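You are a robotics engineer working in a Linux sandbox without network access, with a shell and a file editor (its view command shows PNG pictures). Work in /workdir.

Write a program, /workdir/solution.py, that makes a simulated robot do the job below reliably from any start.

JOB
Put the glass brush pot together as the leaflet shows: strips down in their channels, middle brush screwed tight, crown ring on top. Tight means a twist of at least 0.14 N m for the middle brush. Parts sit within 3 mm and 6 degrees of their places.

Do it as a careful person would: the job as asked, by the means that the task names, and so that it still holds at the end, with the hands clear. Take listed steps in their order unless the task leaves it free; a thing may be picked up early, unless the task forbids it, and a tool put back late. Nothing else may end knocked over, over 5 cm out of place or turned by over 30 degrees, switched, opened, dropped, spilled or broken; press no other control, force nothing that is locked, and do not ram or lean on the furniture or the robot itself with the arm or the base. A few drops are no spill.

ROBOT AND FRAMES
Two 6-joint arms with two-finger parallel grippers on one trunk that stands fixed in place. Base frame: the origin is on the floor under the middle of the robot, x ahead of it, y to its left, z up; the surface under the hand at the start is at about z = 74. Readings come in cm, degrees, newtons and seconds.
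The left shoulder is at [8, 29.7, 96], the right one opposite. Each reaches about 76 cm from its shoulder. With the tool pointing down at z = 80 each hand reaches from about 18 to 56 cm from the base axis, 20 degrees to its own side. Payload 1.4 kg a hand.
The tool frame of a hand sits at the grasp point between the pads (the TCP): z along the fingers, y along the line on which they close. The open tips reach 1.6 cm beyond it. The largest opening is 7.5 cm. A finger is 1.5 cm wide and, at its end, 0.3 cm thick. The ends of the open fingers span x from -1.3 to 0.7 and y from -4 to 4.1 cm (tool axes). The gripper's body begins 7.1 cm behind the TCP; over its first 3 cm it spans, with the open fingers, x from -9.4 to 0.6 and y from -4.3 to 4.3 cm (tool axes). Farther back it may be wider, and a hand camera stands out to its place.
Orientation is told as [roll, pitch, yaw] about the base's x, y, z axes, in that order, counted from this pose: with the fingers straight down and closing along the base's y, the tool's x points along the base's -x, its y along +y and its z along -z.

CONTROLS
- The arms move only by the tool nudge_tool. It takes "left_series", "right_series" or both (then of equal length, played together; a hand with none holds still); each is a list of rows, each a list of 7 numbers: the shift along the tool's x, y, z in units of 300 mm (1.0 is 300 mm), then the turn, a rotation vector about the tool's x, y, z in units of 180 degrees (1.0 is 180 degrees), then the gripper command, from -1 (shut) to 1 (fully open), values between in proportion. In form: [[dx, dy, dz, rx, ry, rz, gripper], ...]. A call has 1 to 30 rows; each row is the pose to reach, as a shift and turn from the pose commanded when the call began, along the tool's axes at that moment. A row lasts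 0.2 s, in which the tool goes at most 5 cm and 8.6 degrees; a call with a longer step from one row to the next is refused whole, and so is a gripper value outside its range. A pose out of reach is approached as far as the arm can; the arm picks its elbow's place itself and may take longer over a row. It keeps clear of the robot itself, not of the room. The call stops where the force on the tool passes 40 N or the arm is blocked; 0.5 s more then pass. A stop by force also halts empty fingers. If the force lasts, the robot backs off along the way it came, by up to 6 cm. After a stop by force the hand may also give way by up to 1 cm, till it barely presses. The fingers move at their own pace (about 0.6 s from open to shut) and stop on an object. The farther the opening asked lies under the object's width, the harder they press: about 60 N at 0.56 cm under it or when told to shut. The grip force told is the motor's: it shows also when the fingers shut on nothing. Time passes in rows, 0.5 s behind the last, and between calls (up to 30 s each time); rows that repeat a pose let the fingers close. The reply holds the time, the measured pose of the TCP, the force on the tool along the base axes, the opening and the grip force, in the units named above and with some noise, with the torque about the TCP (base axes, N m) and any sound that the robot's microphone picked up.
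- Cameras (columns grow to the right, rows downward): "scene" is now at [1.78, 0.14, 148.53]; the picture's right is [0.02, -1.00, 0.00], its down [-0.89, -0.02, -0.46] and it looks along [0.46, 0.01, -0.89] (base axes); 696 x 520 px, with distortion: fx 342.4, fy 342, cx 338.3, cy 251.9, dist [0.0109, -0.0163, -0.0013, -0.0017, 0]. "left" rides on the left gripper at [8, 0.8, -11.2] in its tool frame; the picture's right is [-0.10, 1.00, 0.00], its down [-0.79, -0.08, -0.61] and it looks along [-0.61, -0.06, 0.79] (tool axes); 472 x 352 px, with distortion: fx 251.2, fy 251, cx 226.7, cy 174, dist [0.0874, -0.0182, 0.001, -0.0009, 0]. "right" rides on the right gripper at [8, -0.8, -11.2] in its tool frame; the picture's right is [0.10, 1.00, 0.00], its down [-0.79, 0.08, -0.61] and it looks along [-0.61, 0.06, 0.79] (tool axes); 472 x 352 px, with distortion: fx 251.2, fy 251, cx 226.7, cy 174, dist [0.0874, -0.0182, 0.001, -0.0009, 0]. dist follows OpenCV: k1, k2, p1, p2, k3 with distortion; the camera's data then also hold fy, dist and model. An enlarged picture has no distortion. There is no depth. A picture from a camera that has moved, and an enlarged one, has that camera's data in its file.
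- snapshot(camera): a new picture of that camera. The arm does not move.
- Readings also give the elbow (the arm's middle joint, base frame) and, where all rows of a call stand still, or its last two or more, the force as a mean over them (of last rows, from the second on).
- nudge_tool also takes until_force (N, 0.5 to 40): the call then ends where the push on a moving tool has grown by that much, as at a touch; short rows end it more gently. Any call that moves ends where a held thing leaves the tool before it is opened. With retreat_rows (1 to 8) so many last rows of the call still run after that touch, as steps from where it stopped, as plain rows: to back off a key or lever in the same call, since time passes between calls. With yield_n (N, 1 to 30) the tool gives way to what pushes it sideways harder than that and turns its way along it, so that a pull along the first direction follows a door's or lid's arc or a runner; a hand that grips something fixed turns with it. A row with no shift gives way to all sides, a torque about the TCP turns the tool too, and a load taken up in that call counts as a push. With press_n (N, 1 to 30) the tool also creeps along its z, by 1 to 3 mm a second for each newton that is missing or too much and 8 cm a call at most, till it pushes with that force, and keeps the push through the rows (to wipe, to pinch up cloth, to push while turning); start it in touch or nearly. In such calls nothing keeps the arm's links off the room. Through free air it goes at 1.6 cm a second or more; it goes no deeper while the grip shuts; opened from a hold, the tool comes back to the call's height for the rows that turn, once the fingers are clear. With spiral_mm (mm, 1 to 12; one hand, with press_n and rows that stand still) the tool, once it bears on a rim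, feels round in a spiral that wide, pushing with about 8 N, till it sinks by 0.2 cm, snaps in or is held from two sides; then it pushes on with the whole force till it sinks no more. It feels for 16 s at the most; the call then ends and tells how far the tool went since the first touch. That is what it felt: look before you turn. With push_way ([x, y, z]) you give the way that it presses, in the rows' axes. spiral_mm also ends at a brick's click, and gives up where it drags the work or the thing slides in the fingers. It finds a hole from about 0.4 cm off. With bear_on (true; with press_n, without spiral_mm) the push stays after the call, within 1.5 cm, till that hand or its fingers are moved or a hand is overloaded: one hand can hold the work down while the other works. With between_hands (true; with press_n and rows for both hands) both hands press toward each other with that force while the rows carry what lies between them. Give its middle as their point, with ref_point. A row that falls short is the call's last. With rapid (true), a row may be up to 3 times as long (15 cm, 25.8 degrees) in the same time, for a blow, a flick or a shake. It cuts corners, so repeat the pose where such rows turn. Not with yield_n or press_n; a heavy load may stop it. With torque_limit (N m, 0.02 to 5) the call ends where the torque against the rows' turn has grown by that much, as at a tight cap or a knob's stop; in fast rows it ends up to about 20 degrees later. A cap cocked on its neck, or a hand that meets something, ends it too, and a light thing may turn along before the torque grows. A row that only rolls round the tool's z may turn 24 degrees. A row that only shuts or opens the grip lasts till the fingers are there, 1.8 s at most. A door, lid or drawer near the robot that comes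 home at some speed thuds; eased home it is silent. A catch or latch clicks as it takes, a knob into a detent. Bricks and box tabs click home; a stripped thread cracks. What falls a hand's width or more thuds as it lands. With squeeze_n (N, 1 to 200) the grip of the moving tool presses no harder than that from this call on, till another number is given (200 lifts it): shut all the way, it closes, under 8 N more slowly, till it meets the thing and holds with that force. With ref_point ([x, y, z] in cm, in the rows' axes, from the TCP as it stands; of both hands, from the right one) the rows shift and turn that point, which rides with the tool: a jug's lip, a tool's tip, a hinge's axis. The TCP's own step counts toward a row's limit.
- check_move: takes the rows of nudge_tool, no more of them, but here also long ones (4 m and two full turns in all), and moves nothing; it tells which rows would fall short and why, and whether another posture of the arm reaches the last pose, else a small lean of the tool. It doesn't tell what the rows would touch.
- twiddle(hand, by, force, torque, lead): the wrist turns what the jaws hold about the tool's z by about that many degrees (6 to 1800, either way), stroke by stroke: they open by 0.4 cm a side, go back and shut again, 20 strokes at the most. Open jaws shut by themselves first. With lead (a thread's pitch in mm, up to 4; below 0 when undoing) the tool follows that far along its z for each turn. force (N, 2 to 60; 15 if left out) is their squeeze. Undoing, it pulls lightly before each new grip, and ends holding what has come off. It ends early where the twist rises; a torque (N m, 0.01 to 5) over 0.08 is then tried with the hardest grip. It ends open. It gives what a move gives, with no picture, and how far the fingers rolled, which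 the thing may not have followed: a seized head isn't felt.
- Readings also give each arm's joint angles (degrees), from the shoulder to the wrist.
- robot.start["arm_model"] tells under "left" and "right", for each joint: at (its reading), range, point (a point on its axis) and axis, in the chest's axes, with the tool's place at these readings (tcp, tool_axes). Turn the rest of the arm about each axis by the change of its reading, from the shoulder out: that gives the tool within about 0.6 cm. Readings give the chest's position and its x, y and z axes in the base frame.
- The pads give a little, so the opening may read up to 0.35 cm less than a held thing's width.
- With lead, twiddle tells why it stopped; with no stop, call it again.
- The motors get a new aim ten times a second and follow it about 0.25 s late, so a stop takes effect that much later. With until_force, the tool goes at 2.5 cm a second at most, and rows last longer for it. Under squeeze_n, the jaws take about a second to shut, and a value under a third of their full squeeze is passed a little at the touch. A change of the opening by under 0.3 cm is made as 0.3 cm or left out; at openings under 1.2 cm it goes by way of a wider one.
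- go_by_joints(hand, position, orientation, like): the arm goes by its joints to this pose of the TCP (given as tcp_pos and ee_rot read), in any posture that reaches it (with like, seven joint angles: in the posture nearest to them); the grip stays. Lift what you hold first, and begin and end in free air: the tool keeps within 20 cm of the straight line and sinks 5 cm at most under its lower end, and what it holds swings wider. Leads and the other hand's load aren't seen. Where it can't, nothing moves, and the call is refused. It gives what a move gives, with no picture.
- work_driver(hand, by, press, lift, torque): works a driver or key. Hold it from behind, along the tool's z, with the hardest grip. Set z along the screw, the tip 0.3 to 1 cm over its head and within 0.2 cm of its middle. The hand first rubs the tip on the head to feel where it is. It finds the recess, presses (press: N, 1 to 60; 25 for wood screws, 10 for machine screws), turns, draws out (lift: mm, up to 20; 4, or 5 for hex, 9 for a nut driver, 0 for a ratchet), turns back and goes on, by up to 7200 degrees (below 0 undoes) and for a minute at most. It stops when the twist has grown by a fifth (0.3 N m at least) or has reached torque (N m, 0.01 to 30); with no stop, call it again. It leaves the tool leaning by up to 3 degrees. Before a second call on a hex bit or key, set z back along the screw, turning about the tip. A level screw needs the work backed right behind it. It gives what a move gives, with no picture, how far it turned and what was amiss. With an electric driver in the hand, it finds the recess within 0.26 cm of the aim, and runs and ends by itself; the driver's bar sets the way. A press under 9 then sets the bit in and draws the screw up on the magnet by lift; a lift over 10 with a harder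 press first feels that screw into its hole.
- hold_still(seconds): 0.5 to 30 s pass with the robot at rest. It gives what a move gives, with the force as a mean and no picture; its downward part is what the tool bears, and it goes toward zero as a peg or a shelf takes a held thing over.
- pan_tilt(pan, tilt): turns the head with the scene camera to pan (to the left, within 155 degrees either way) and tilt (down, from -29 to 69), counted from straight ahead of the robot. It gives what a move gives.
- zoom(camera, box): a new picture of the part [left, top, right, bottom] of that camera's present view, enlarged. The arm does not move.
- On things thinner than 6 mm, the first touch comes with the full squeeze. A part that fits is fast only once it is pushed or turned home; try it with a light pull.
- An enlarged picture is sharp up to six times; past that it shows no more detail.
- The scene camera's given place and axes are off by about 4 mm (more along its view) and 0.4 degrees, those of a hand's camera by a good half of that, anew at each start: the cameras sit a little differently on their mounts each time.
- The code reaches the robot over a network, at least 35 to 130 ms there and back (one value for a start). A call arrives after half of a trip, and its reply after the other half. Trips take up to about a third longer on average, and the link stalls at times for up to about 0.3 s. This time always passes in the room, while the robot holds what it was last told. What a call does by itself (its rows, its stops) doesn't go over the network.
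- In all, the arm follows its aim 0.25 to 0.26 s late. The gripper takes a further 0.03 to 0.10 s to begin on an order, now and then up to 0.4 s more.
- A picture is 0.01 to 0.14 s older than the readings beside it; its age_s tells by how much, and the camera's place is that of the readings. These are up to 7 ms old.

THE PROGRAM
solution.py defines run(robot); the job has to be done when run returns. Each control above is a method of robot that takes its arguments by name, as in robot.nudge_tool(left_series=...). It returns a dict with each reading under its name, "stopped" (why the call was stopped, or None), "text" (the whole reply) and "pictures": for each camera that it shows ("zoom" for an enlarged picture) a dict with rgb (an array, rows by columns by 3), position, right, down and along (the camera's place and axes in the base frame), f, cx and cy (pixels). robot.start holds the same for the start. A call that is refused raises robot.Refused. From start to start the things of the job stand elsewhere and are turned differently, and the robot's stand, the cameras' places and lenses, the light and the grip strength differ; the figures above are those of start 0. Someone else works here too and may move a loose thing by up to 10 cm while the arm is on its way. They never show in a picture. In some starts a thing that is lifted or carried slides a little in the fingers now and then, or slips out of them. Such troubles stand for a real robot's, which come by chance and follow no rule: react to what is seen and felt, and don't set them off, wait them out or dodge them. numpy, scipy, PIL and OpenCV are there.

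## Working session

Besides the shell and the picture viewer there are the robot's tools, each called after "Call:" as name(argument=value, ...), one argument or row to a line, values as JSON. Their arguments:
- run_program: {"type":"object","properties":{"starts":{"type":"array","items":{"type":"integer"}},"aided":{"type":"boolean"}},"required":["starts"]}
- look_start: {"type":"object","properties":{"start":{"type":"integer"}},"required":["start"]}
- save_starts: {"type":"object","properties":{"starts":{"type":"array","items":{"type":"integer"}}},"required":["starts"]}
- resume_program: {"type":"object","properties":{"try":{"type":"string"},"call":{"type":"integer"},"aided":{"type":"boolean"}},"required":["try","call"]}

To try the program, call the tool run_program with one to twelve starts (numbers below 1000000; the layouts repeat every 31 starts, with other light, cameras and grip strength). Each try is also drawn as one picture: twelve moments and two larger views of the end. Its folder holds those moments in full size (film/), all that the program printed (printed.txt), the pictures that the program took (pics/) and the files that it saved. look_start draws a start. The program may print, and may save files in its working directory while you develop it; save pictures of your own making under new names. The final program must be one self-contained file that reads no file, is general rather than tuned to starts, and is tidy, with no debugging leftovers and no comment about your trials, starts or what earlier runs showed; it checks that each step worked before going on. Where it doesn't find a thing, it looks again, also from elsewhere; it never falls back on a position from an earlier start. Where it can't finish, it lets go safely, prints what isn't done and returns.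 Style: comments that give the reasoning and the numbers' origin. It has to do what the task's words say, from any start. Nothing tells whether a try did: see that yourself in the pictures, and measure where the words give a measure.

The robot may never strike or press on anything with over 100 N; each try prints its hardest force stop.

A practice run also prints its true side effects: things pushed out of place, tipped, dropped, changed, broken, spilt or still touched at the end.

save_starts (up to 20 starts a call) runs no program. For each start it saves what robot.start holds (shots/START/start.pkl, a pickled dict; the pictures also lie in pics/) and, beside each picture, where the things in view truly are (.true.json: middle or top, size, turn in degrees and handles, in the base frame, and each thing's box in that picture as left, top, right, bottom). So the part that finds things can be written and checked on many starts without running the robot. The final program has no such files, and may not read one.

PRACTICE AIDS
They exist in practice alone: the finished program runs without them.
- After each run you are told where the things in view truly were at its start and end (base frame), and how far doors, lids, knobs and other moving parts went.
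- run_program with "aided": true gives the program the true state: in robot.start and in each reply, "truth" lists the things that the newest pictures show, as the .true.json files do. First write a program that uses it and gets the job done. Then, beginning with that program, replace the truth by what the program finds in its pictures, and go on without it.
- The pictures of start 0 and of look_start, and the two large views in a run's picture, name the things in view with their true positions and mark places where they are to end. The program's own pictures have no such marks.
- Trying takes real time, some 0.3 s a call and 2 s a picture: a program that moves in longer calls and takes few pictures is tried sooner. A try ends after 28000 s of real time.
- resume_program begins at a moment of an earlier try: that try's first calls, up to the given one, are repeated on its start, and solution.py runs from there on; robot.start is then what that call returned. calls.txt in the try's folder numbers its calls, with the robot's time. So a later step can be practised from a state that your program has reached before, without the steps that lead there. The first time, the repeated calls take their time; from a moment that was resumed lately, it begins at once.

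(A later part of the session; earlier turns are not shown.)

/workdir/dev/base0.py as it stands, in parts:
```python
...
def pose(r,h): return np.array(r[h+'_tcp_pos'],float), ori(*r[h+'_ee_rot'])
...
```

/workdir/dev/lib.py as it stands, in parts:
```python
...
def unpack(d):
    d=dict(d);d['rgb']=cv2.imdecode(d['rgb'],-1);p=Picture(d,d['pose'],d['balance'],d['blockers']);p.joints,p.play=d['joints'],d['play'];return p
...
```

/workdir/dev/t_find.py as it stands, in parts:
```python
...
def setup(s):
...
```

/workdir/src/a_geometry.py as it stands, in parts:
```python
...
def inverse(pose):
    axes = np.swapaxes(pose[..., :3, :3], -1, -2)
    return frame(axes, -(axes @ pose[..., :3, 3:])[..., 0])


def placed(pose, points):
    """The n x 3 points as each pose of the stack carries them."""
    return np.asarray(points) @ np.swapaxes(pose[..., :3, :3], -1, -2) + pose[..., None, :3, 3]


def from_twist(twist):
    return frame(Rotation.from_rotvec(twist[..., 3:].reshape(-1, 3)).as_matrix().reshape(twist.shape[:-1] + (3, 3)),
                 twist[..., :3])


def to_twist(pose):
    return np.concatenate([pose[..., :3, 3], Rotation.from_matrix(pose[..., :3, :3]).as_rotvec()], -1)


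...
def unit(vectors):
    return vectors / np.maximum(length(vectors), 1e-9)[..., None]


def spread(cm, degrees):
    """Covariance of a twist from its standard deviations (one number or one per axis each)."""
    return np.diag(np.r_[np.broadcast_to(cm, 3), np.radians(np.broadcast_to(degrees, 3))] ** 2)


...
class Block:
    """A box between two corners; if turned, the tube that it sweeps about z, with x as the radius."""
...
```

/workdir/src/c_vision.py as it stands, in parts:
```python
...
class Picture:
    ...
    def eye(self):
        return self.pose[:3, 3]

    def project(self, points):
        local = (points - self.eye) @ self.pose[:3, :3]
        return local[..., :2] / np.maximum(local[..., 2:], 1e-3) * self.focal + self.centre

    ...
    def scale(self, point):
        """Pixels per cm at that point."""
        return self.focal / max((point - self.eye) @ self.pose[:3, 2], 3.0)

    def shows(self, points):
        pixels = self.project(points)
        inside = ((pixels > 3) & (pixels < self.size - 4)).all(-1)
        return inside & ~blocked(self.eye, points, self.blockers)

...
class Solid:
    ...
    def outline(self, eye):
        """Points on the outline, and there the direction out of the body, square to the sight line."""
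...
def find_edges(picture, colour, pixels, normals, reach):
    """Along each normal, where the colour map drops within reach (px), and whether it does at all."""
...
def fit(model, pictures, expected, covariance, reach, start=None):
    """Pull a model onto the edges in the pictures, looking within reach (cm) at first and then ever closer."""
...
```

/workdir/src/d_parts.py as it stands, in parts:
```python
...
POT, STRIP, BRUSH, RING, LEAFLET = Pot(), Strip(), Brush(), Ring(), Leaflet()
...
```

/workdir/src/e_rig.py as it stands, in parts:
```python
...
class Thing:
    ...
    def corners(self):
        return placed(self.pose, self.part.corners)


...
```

View /workdir/view/loc_012_start4.png

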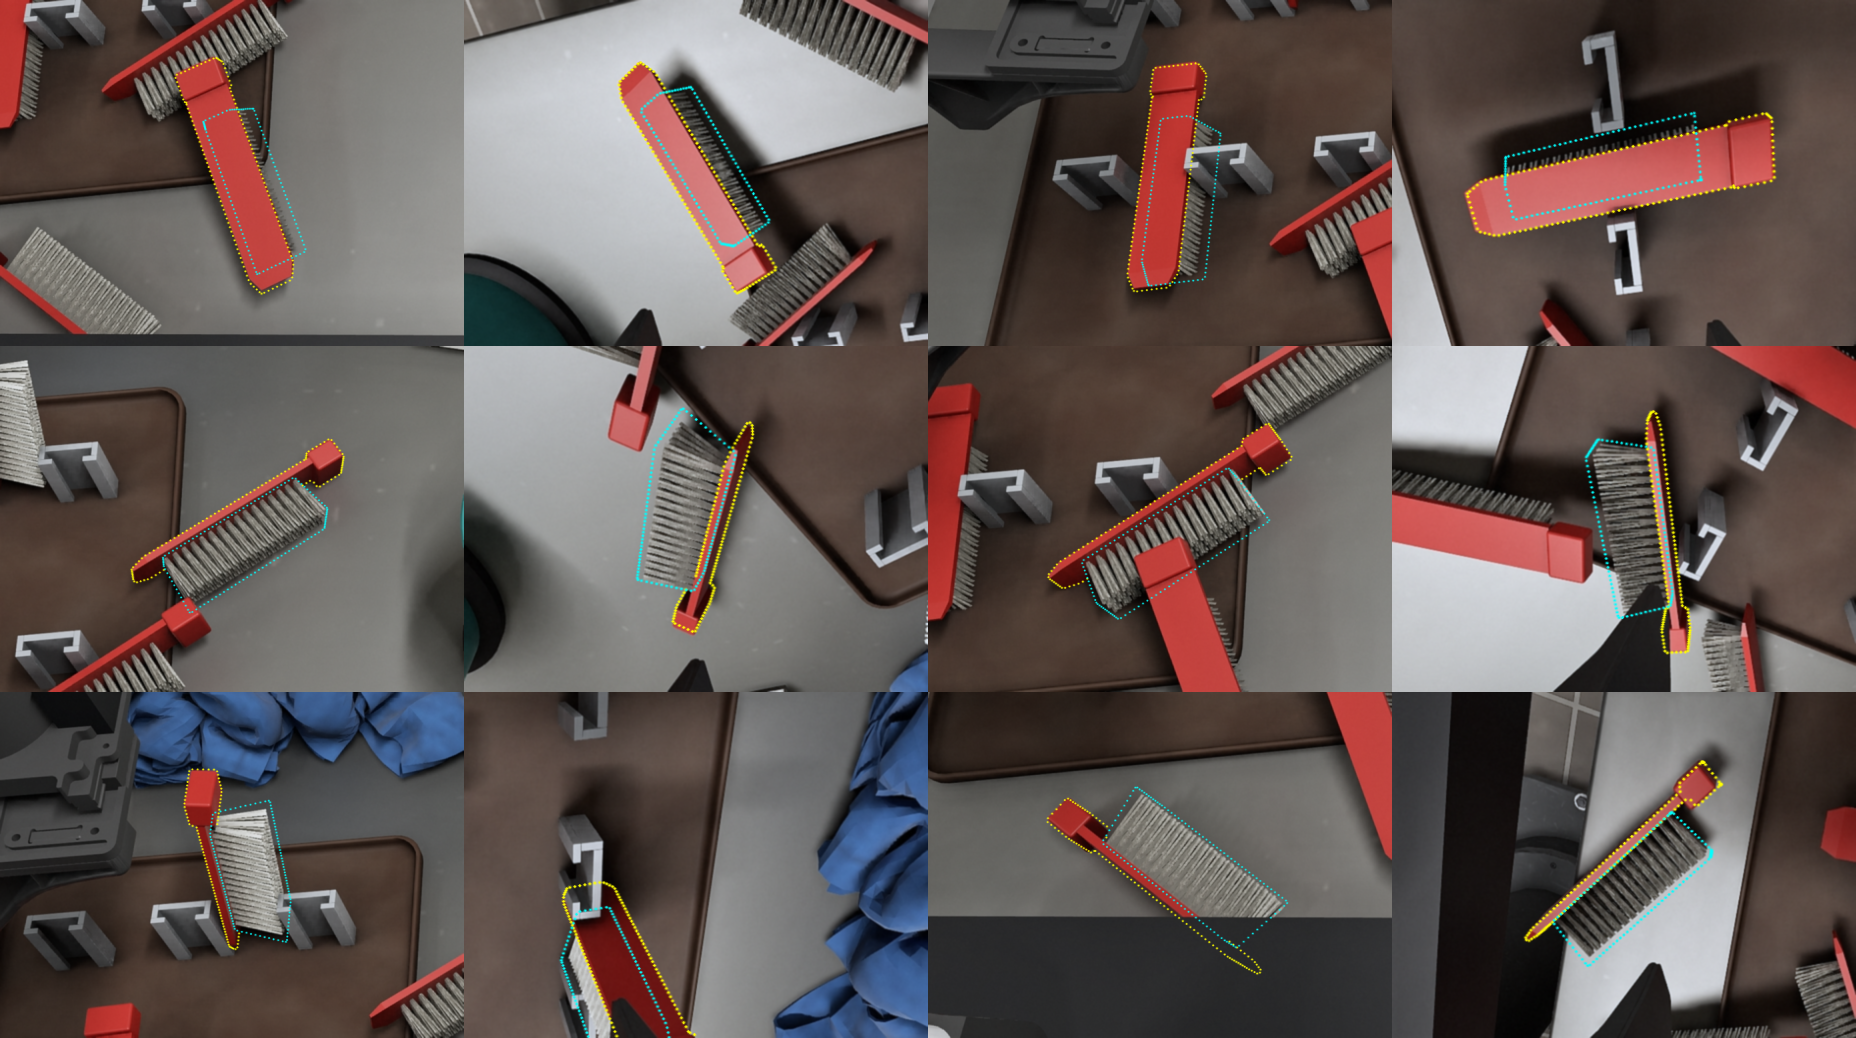

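View /workdir/view/loc_012_start14.png

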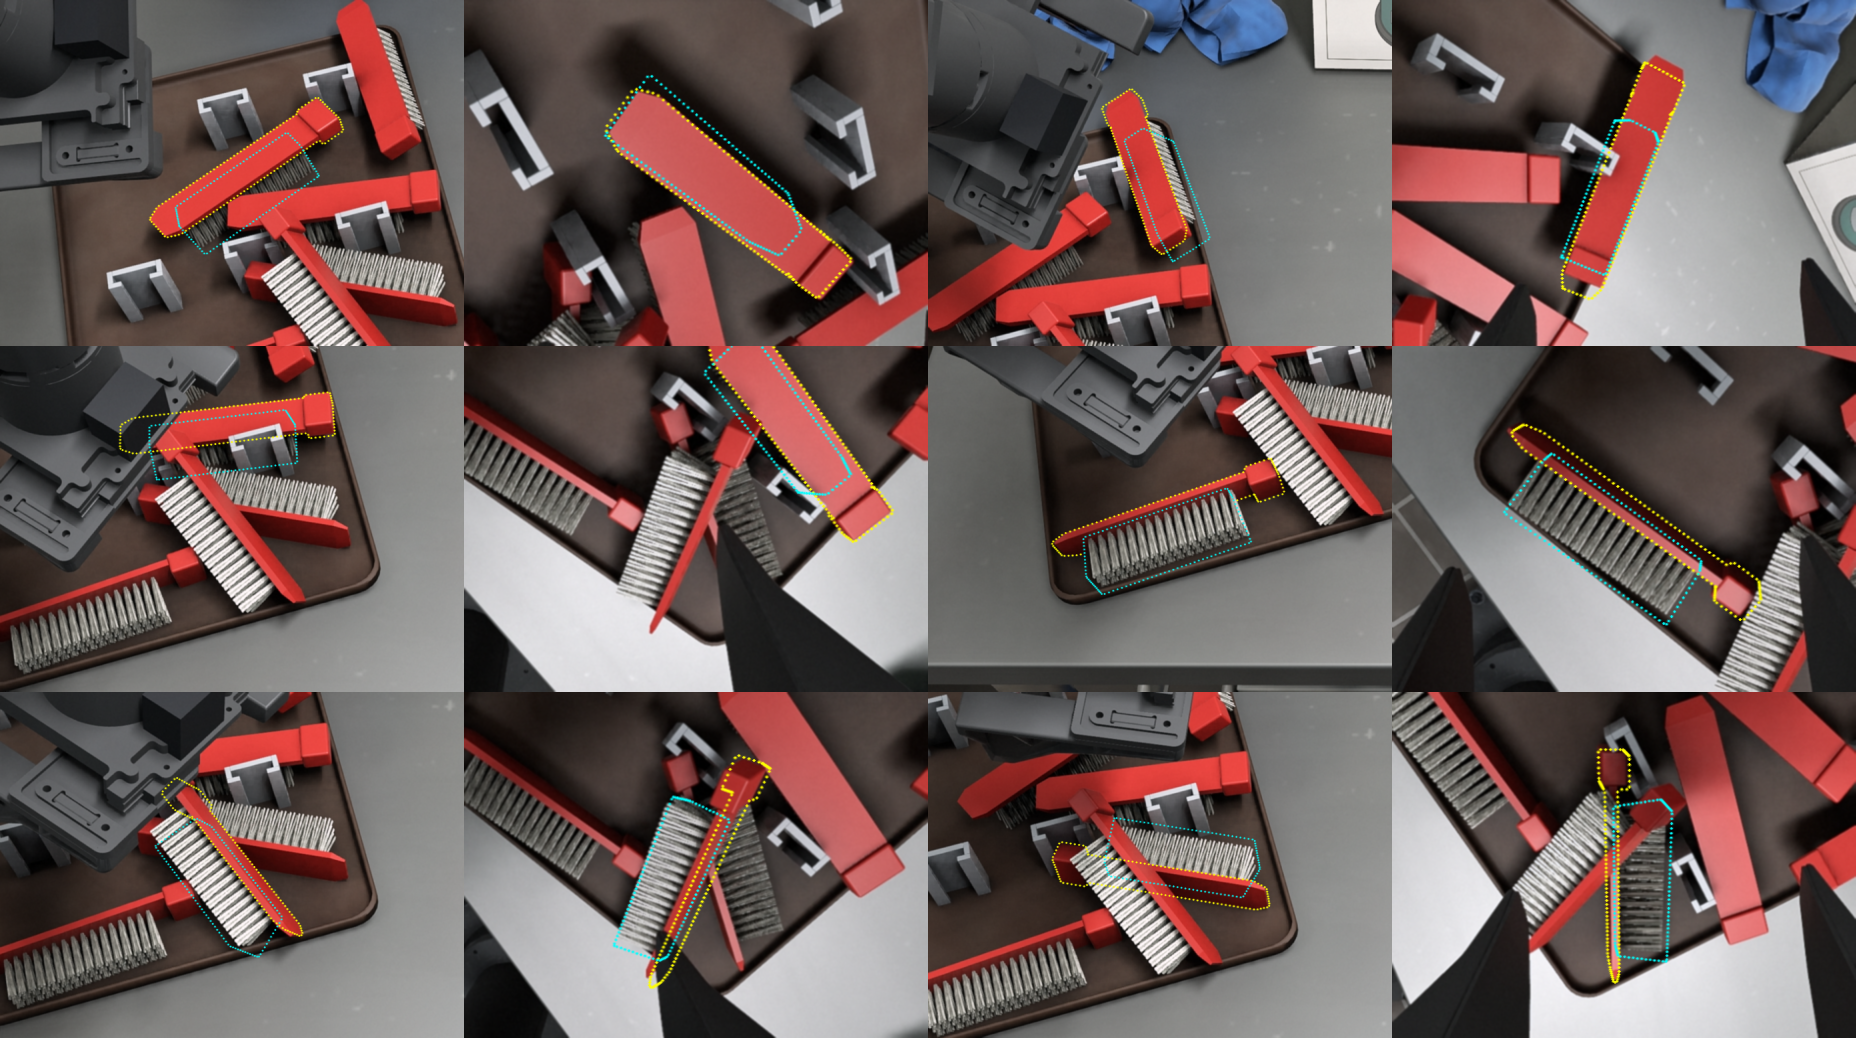

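```bash
cd /workdir; cat > /tmp/a.py <<'E'
from dev.t_find import *
R=[]
for s in range(21):
    L,P,pot,f,C=setup(s);t=[t for t in L[1]['truth'] if t['name']=='brush pot'][0]
    e=np.array(L[1]['pic']['position']);ray=unit(f.pose[:3,3]-e)
    d=f.pose[:3,3]-np.r_[t['centre'][:2],86.8]
    R.append(np.r_[d,ray,np.degrees(to_twist(C)[3:])]);
R=np.array(R);print(R);print(R.mean(0),R.std(0)/21**.5)
E
./py /tmp/a.py
```

```text
[[ 0.25  0.25  0.13  0.53  0.03 -0.84 -0.26  0.11  0.  ]
 [-0.76  0.49  0.35  0.61 -0.18 -0.77 -0.02 -0.09  0.  ]
 [ 0.66  0.35  0.4   0.61 -0.24 -0.75  0.01  0.35  0.  ]
 [ 0.09  0.59  0.21  0.59  0.02 -0.81 -0.38 -0.17  0.  ]
 [-0.28  0.22  1.11  0.52 -0.01 -0.86  0.15  0.44  0.  ]
 [-0.68 -0.2   0.11  0.55 -0.01 -0.83 -0.06 -0.34  0.  ]
 [ 0.76  0.53  0.14  0.56 -0.   -0.83 -0.11  0.29  0.  ]
 [ 0.   -0.15 -0.1   0.64 -0.02 -0.77 -0.    0.2   0.  ]
 [ 0.35  0.62  0.28  0.57 -0.16 -0.81  0.1   0.09  0.  ]
 [ 0.27 -0.14  0.25  0.6  -0.08 -0.79 -0.05  0.21  0.  ]
 [-0.02 -0.06  0.15  0.56 -0.18 -0.81  0.11  0.15  0.  ]
 [-0.23 -0.36  0.6   0.62 -0.08 -0.78  0.31 -0.06  0.  ]
 [ 0.52 -0.09  0.84  0.68 -0.08 -0.73  0.04  0.38  0.  ]
 [ 0.05  0.18  0.13  0.56 -0.18 -0.81 -0.03 -0.08  0.  ]
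 [-0.75 -0.54 -0.36  0.6  -0.11 -0.79  0.16 -0.47  0.  ]
 [ 1.14 -0.19 -0.53  0.53 -0.16 -0.83  0.2   0.08  0.  ]
 [ 0.85 -0.63  0.3   0.67 -0.08 -0.74  0.31  0.39  0.  ]
 [-0.28  0.5   0.02  0.6  -0.18 -0.78  0.03 -0.02  0.  ]
 [ 0.67  0.6   0.51  0.66 -0.12 -0.74 -0.39  0.31  0.  ]
 [-0.71 -0.6   0.62  0.53 -0.08 -0.85  0.44 -0.11  0.  ]
 [ 0.16  0.56  0.98  0.61 -0.15 -0.78 -0.36  0.26  0.  ]]
[ 0.1   0.09  0.29  0.59 -0.1  -0.79  0.01  0.09  0.  ] [0.12 0.09 0.08 0.01 0.02 0.01 0.05 0.05 0.  ]
```

```bash
cd /workdir; cat > dev/t_shape.py <<'E'
from dev.t_loc import *
from scipy.sparse import lil_matrix
def shape(p):
    t,w,hx0,hx1,hz,hw,bev,tl,tw,tt,tl2=p
    blade=[(sx*tt,sy*tw,0) for sx in(1,-1) for sy in(1,-1)]+[(sx*t,sy*w,z) for sx in(1,-1) for sy in(1,-1) for z in(tl,hz+.2)]
    lo,hi=np.array([hx0,-hw,hz]),np.array([hx1,hw,13.0])
    head=np.vstack([Block(lo+bev*(1-np.eye(3)[k]),hi-bev*(1-np.eye(3)[k])).corners() for k in range(3)])
    return np.array(blade),head
def sd(poly,px):
    h=poly[ConvexHull(poly).vertices];e=np.roll(h,-1,0)-h;n=unit(e[:,::-1]*[1,-1])
    return ((px[:,None]-h)*n).sum(-1).max(1)
data=[]
for r in RUNS:
    for e in log(r):
        if e['kind']!='locate' or e['part']!='STRIP': continue
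        for p in e['pictures']:
            P=unpack(p);f=fit(STRIP,[P],e['pose'],spread(.7,3),.3)
            if f.share<.85 or f.counts[0]<70: continue
            c,pts,out=STRIP.outline(placed(inverse(f.pose),[P.eye])[0])[0]
            w=placed(f.pose,pts);ok=P.shows(w);px=P.project(w);nn=unit(P.project(placed(f.pose,pts+.01*out))-px)
            off,fd=find_edges(P,c,px,nn,3.5);ok&=fd
            data.append((P,f.pose,(px+nn*off[:,None])[ok],P.scale(w.mean(0))))
print(len(data),np.array([d[3] for d in data]).round())
p0=np.array([.2,1.2,-.5,.8,11.4,1.2,.05,.8,.85,.09,0]);K=len(p0)
def res(x):
    S=shape(x[:K]);o=[]
    for i,(P,pose,px,sc) in enumerate(data):
        tw=x[K+6*i:K+6*i+6];q=pose@from_twist(tw)
        o.append(np.minimum(*[sd(P.project(placed(q,s)),px) for s in S]));o.append(tw/np.r_[1,1,1,.1,.1,.1]*.3)
    return np.concatenate(o)
x=np.r_[p0,np.zeros(6*len(data))];n=len(res(x));J=lil_matrix((n,len(x)));J[:,:K]=1;k=0
for i,d in enumerate(data): m=len(d[2])+6;J[k:k+m,K+6*i:K+6*i+6]=1;k+=m
r=least_squares(res,x,jac_sparsity=J,loss='cauchy',f_scale=.5,diff_step=None,x_scale='jac',max_nfev=40)
np.set_printoptions(precision=3);print('t,w,hx0,hx1,hz,hw,bev,tl,tw,tt');print(r.x[:K],np.median(abs(res(x))),np.median(abs(r.fun)))
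E
time ./py dev/t_shape.py
```

```text
46 [22. 25. 23. 23. 24. 18. 28. 24. 27. 20. 29. 19. 28. 24. 25. 20. 25. 22. 18. 25. 23. 21. 18. 24. 30. 24. 24. 26. 18. 27. 18. 24. 24. 28. 18. 27. 18. 26. 19.
 23. 22. 27. 24. 23. 25. 24.]
t,w,hx0,hx1,hz,hw,bev,tl,tw,tt
[ 0.203  1.204 -0.528  0.738 11.359  1.175  0.04   0.791  0.861  0.091  0.   ] 0.1895859400033606 0.12914525056734938
real	0m24.822s
user	0m24.030s
sys	0m0.964s
```

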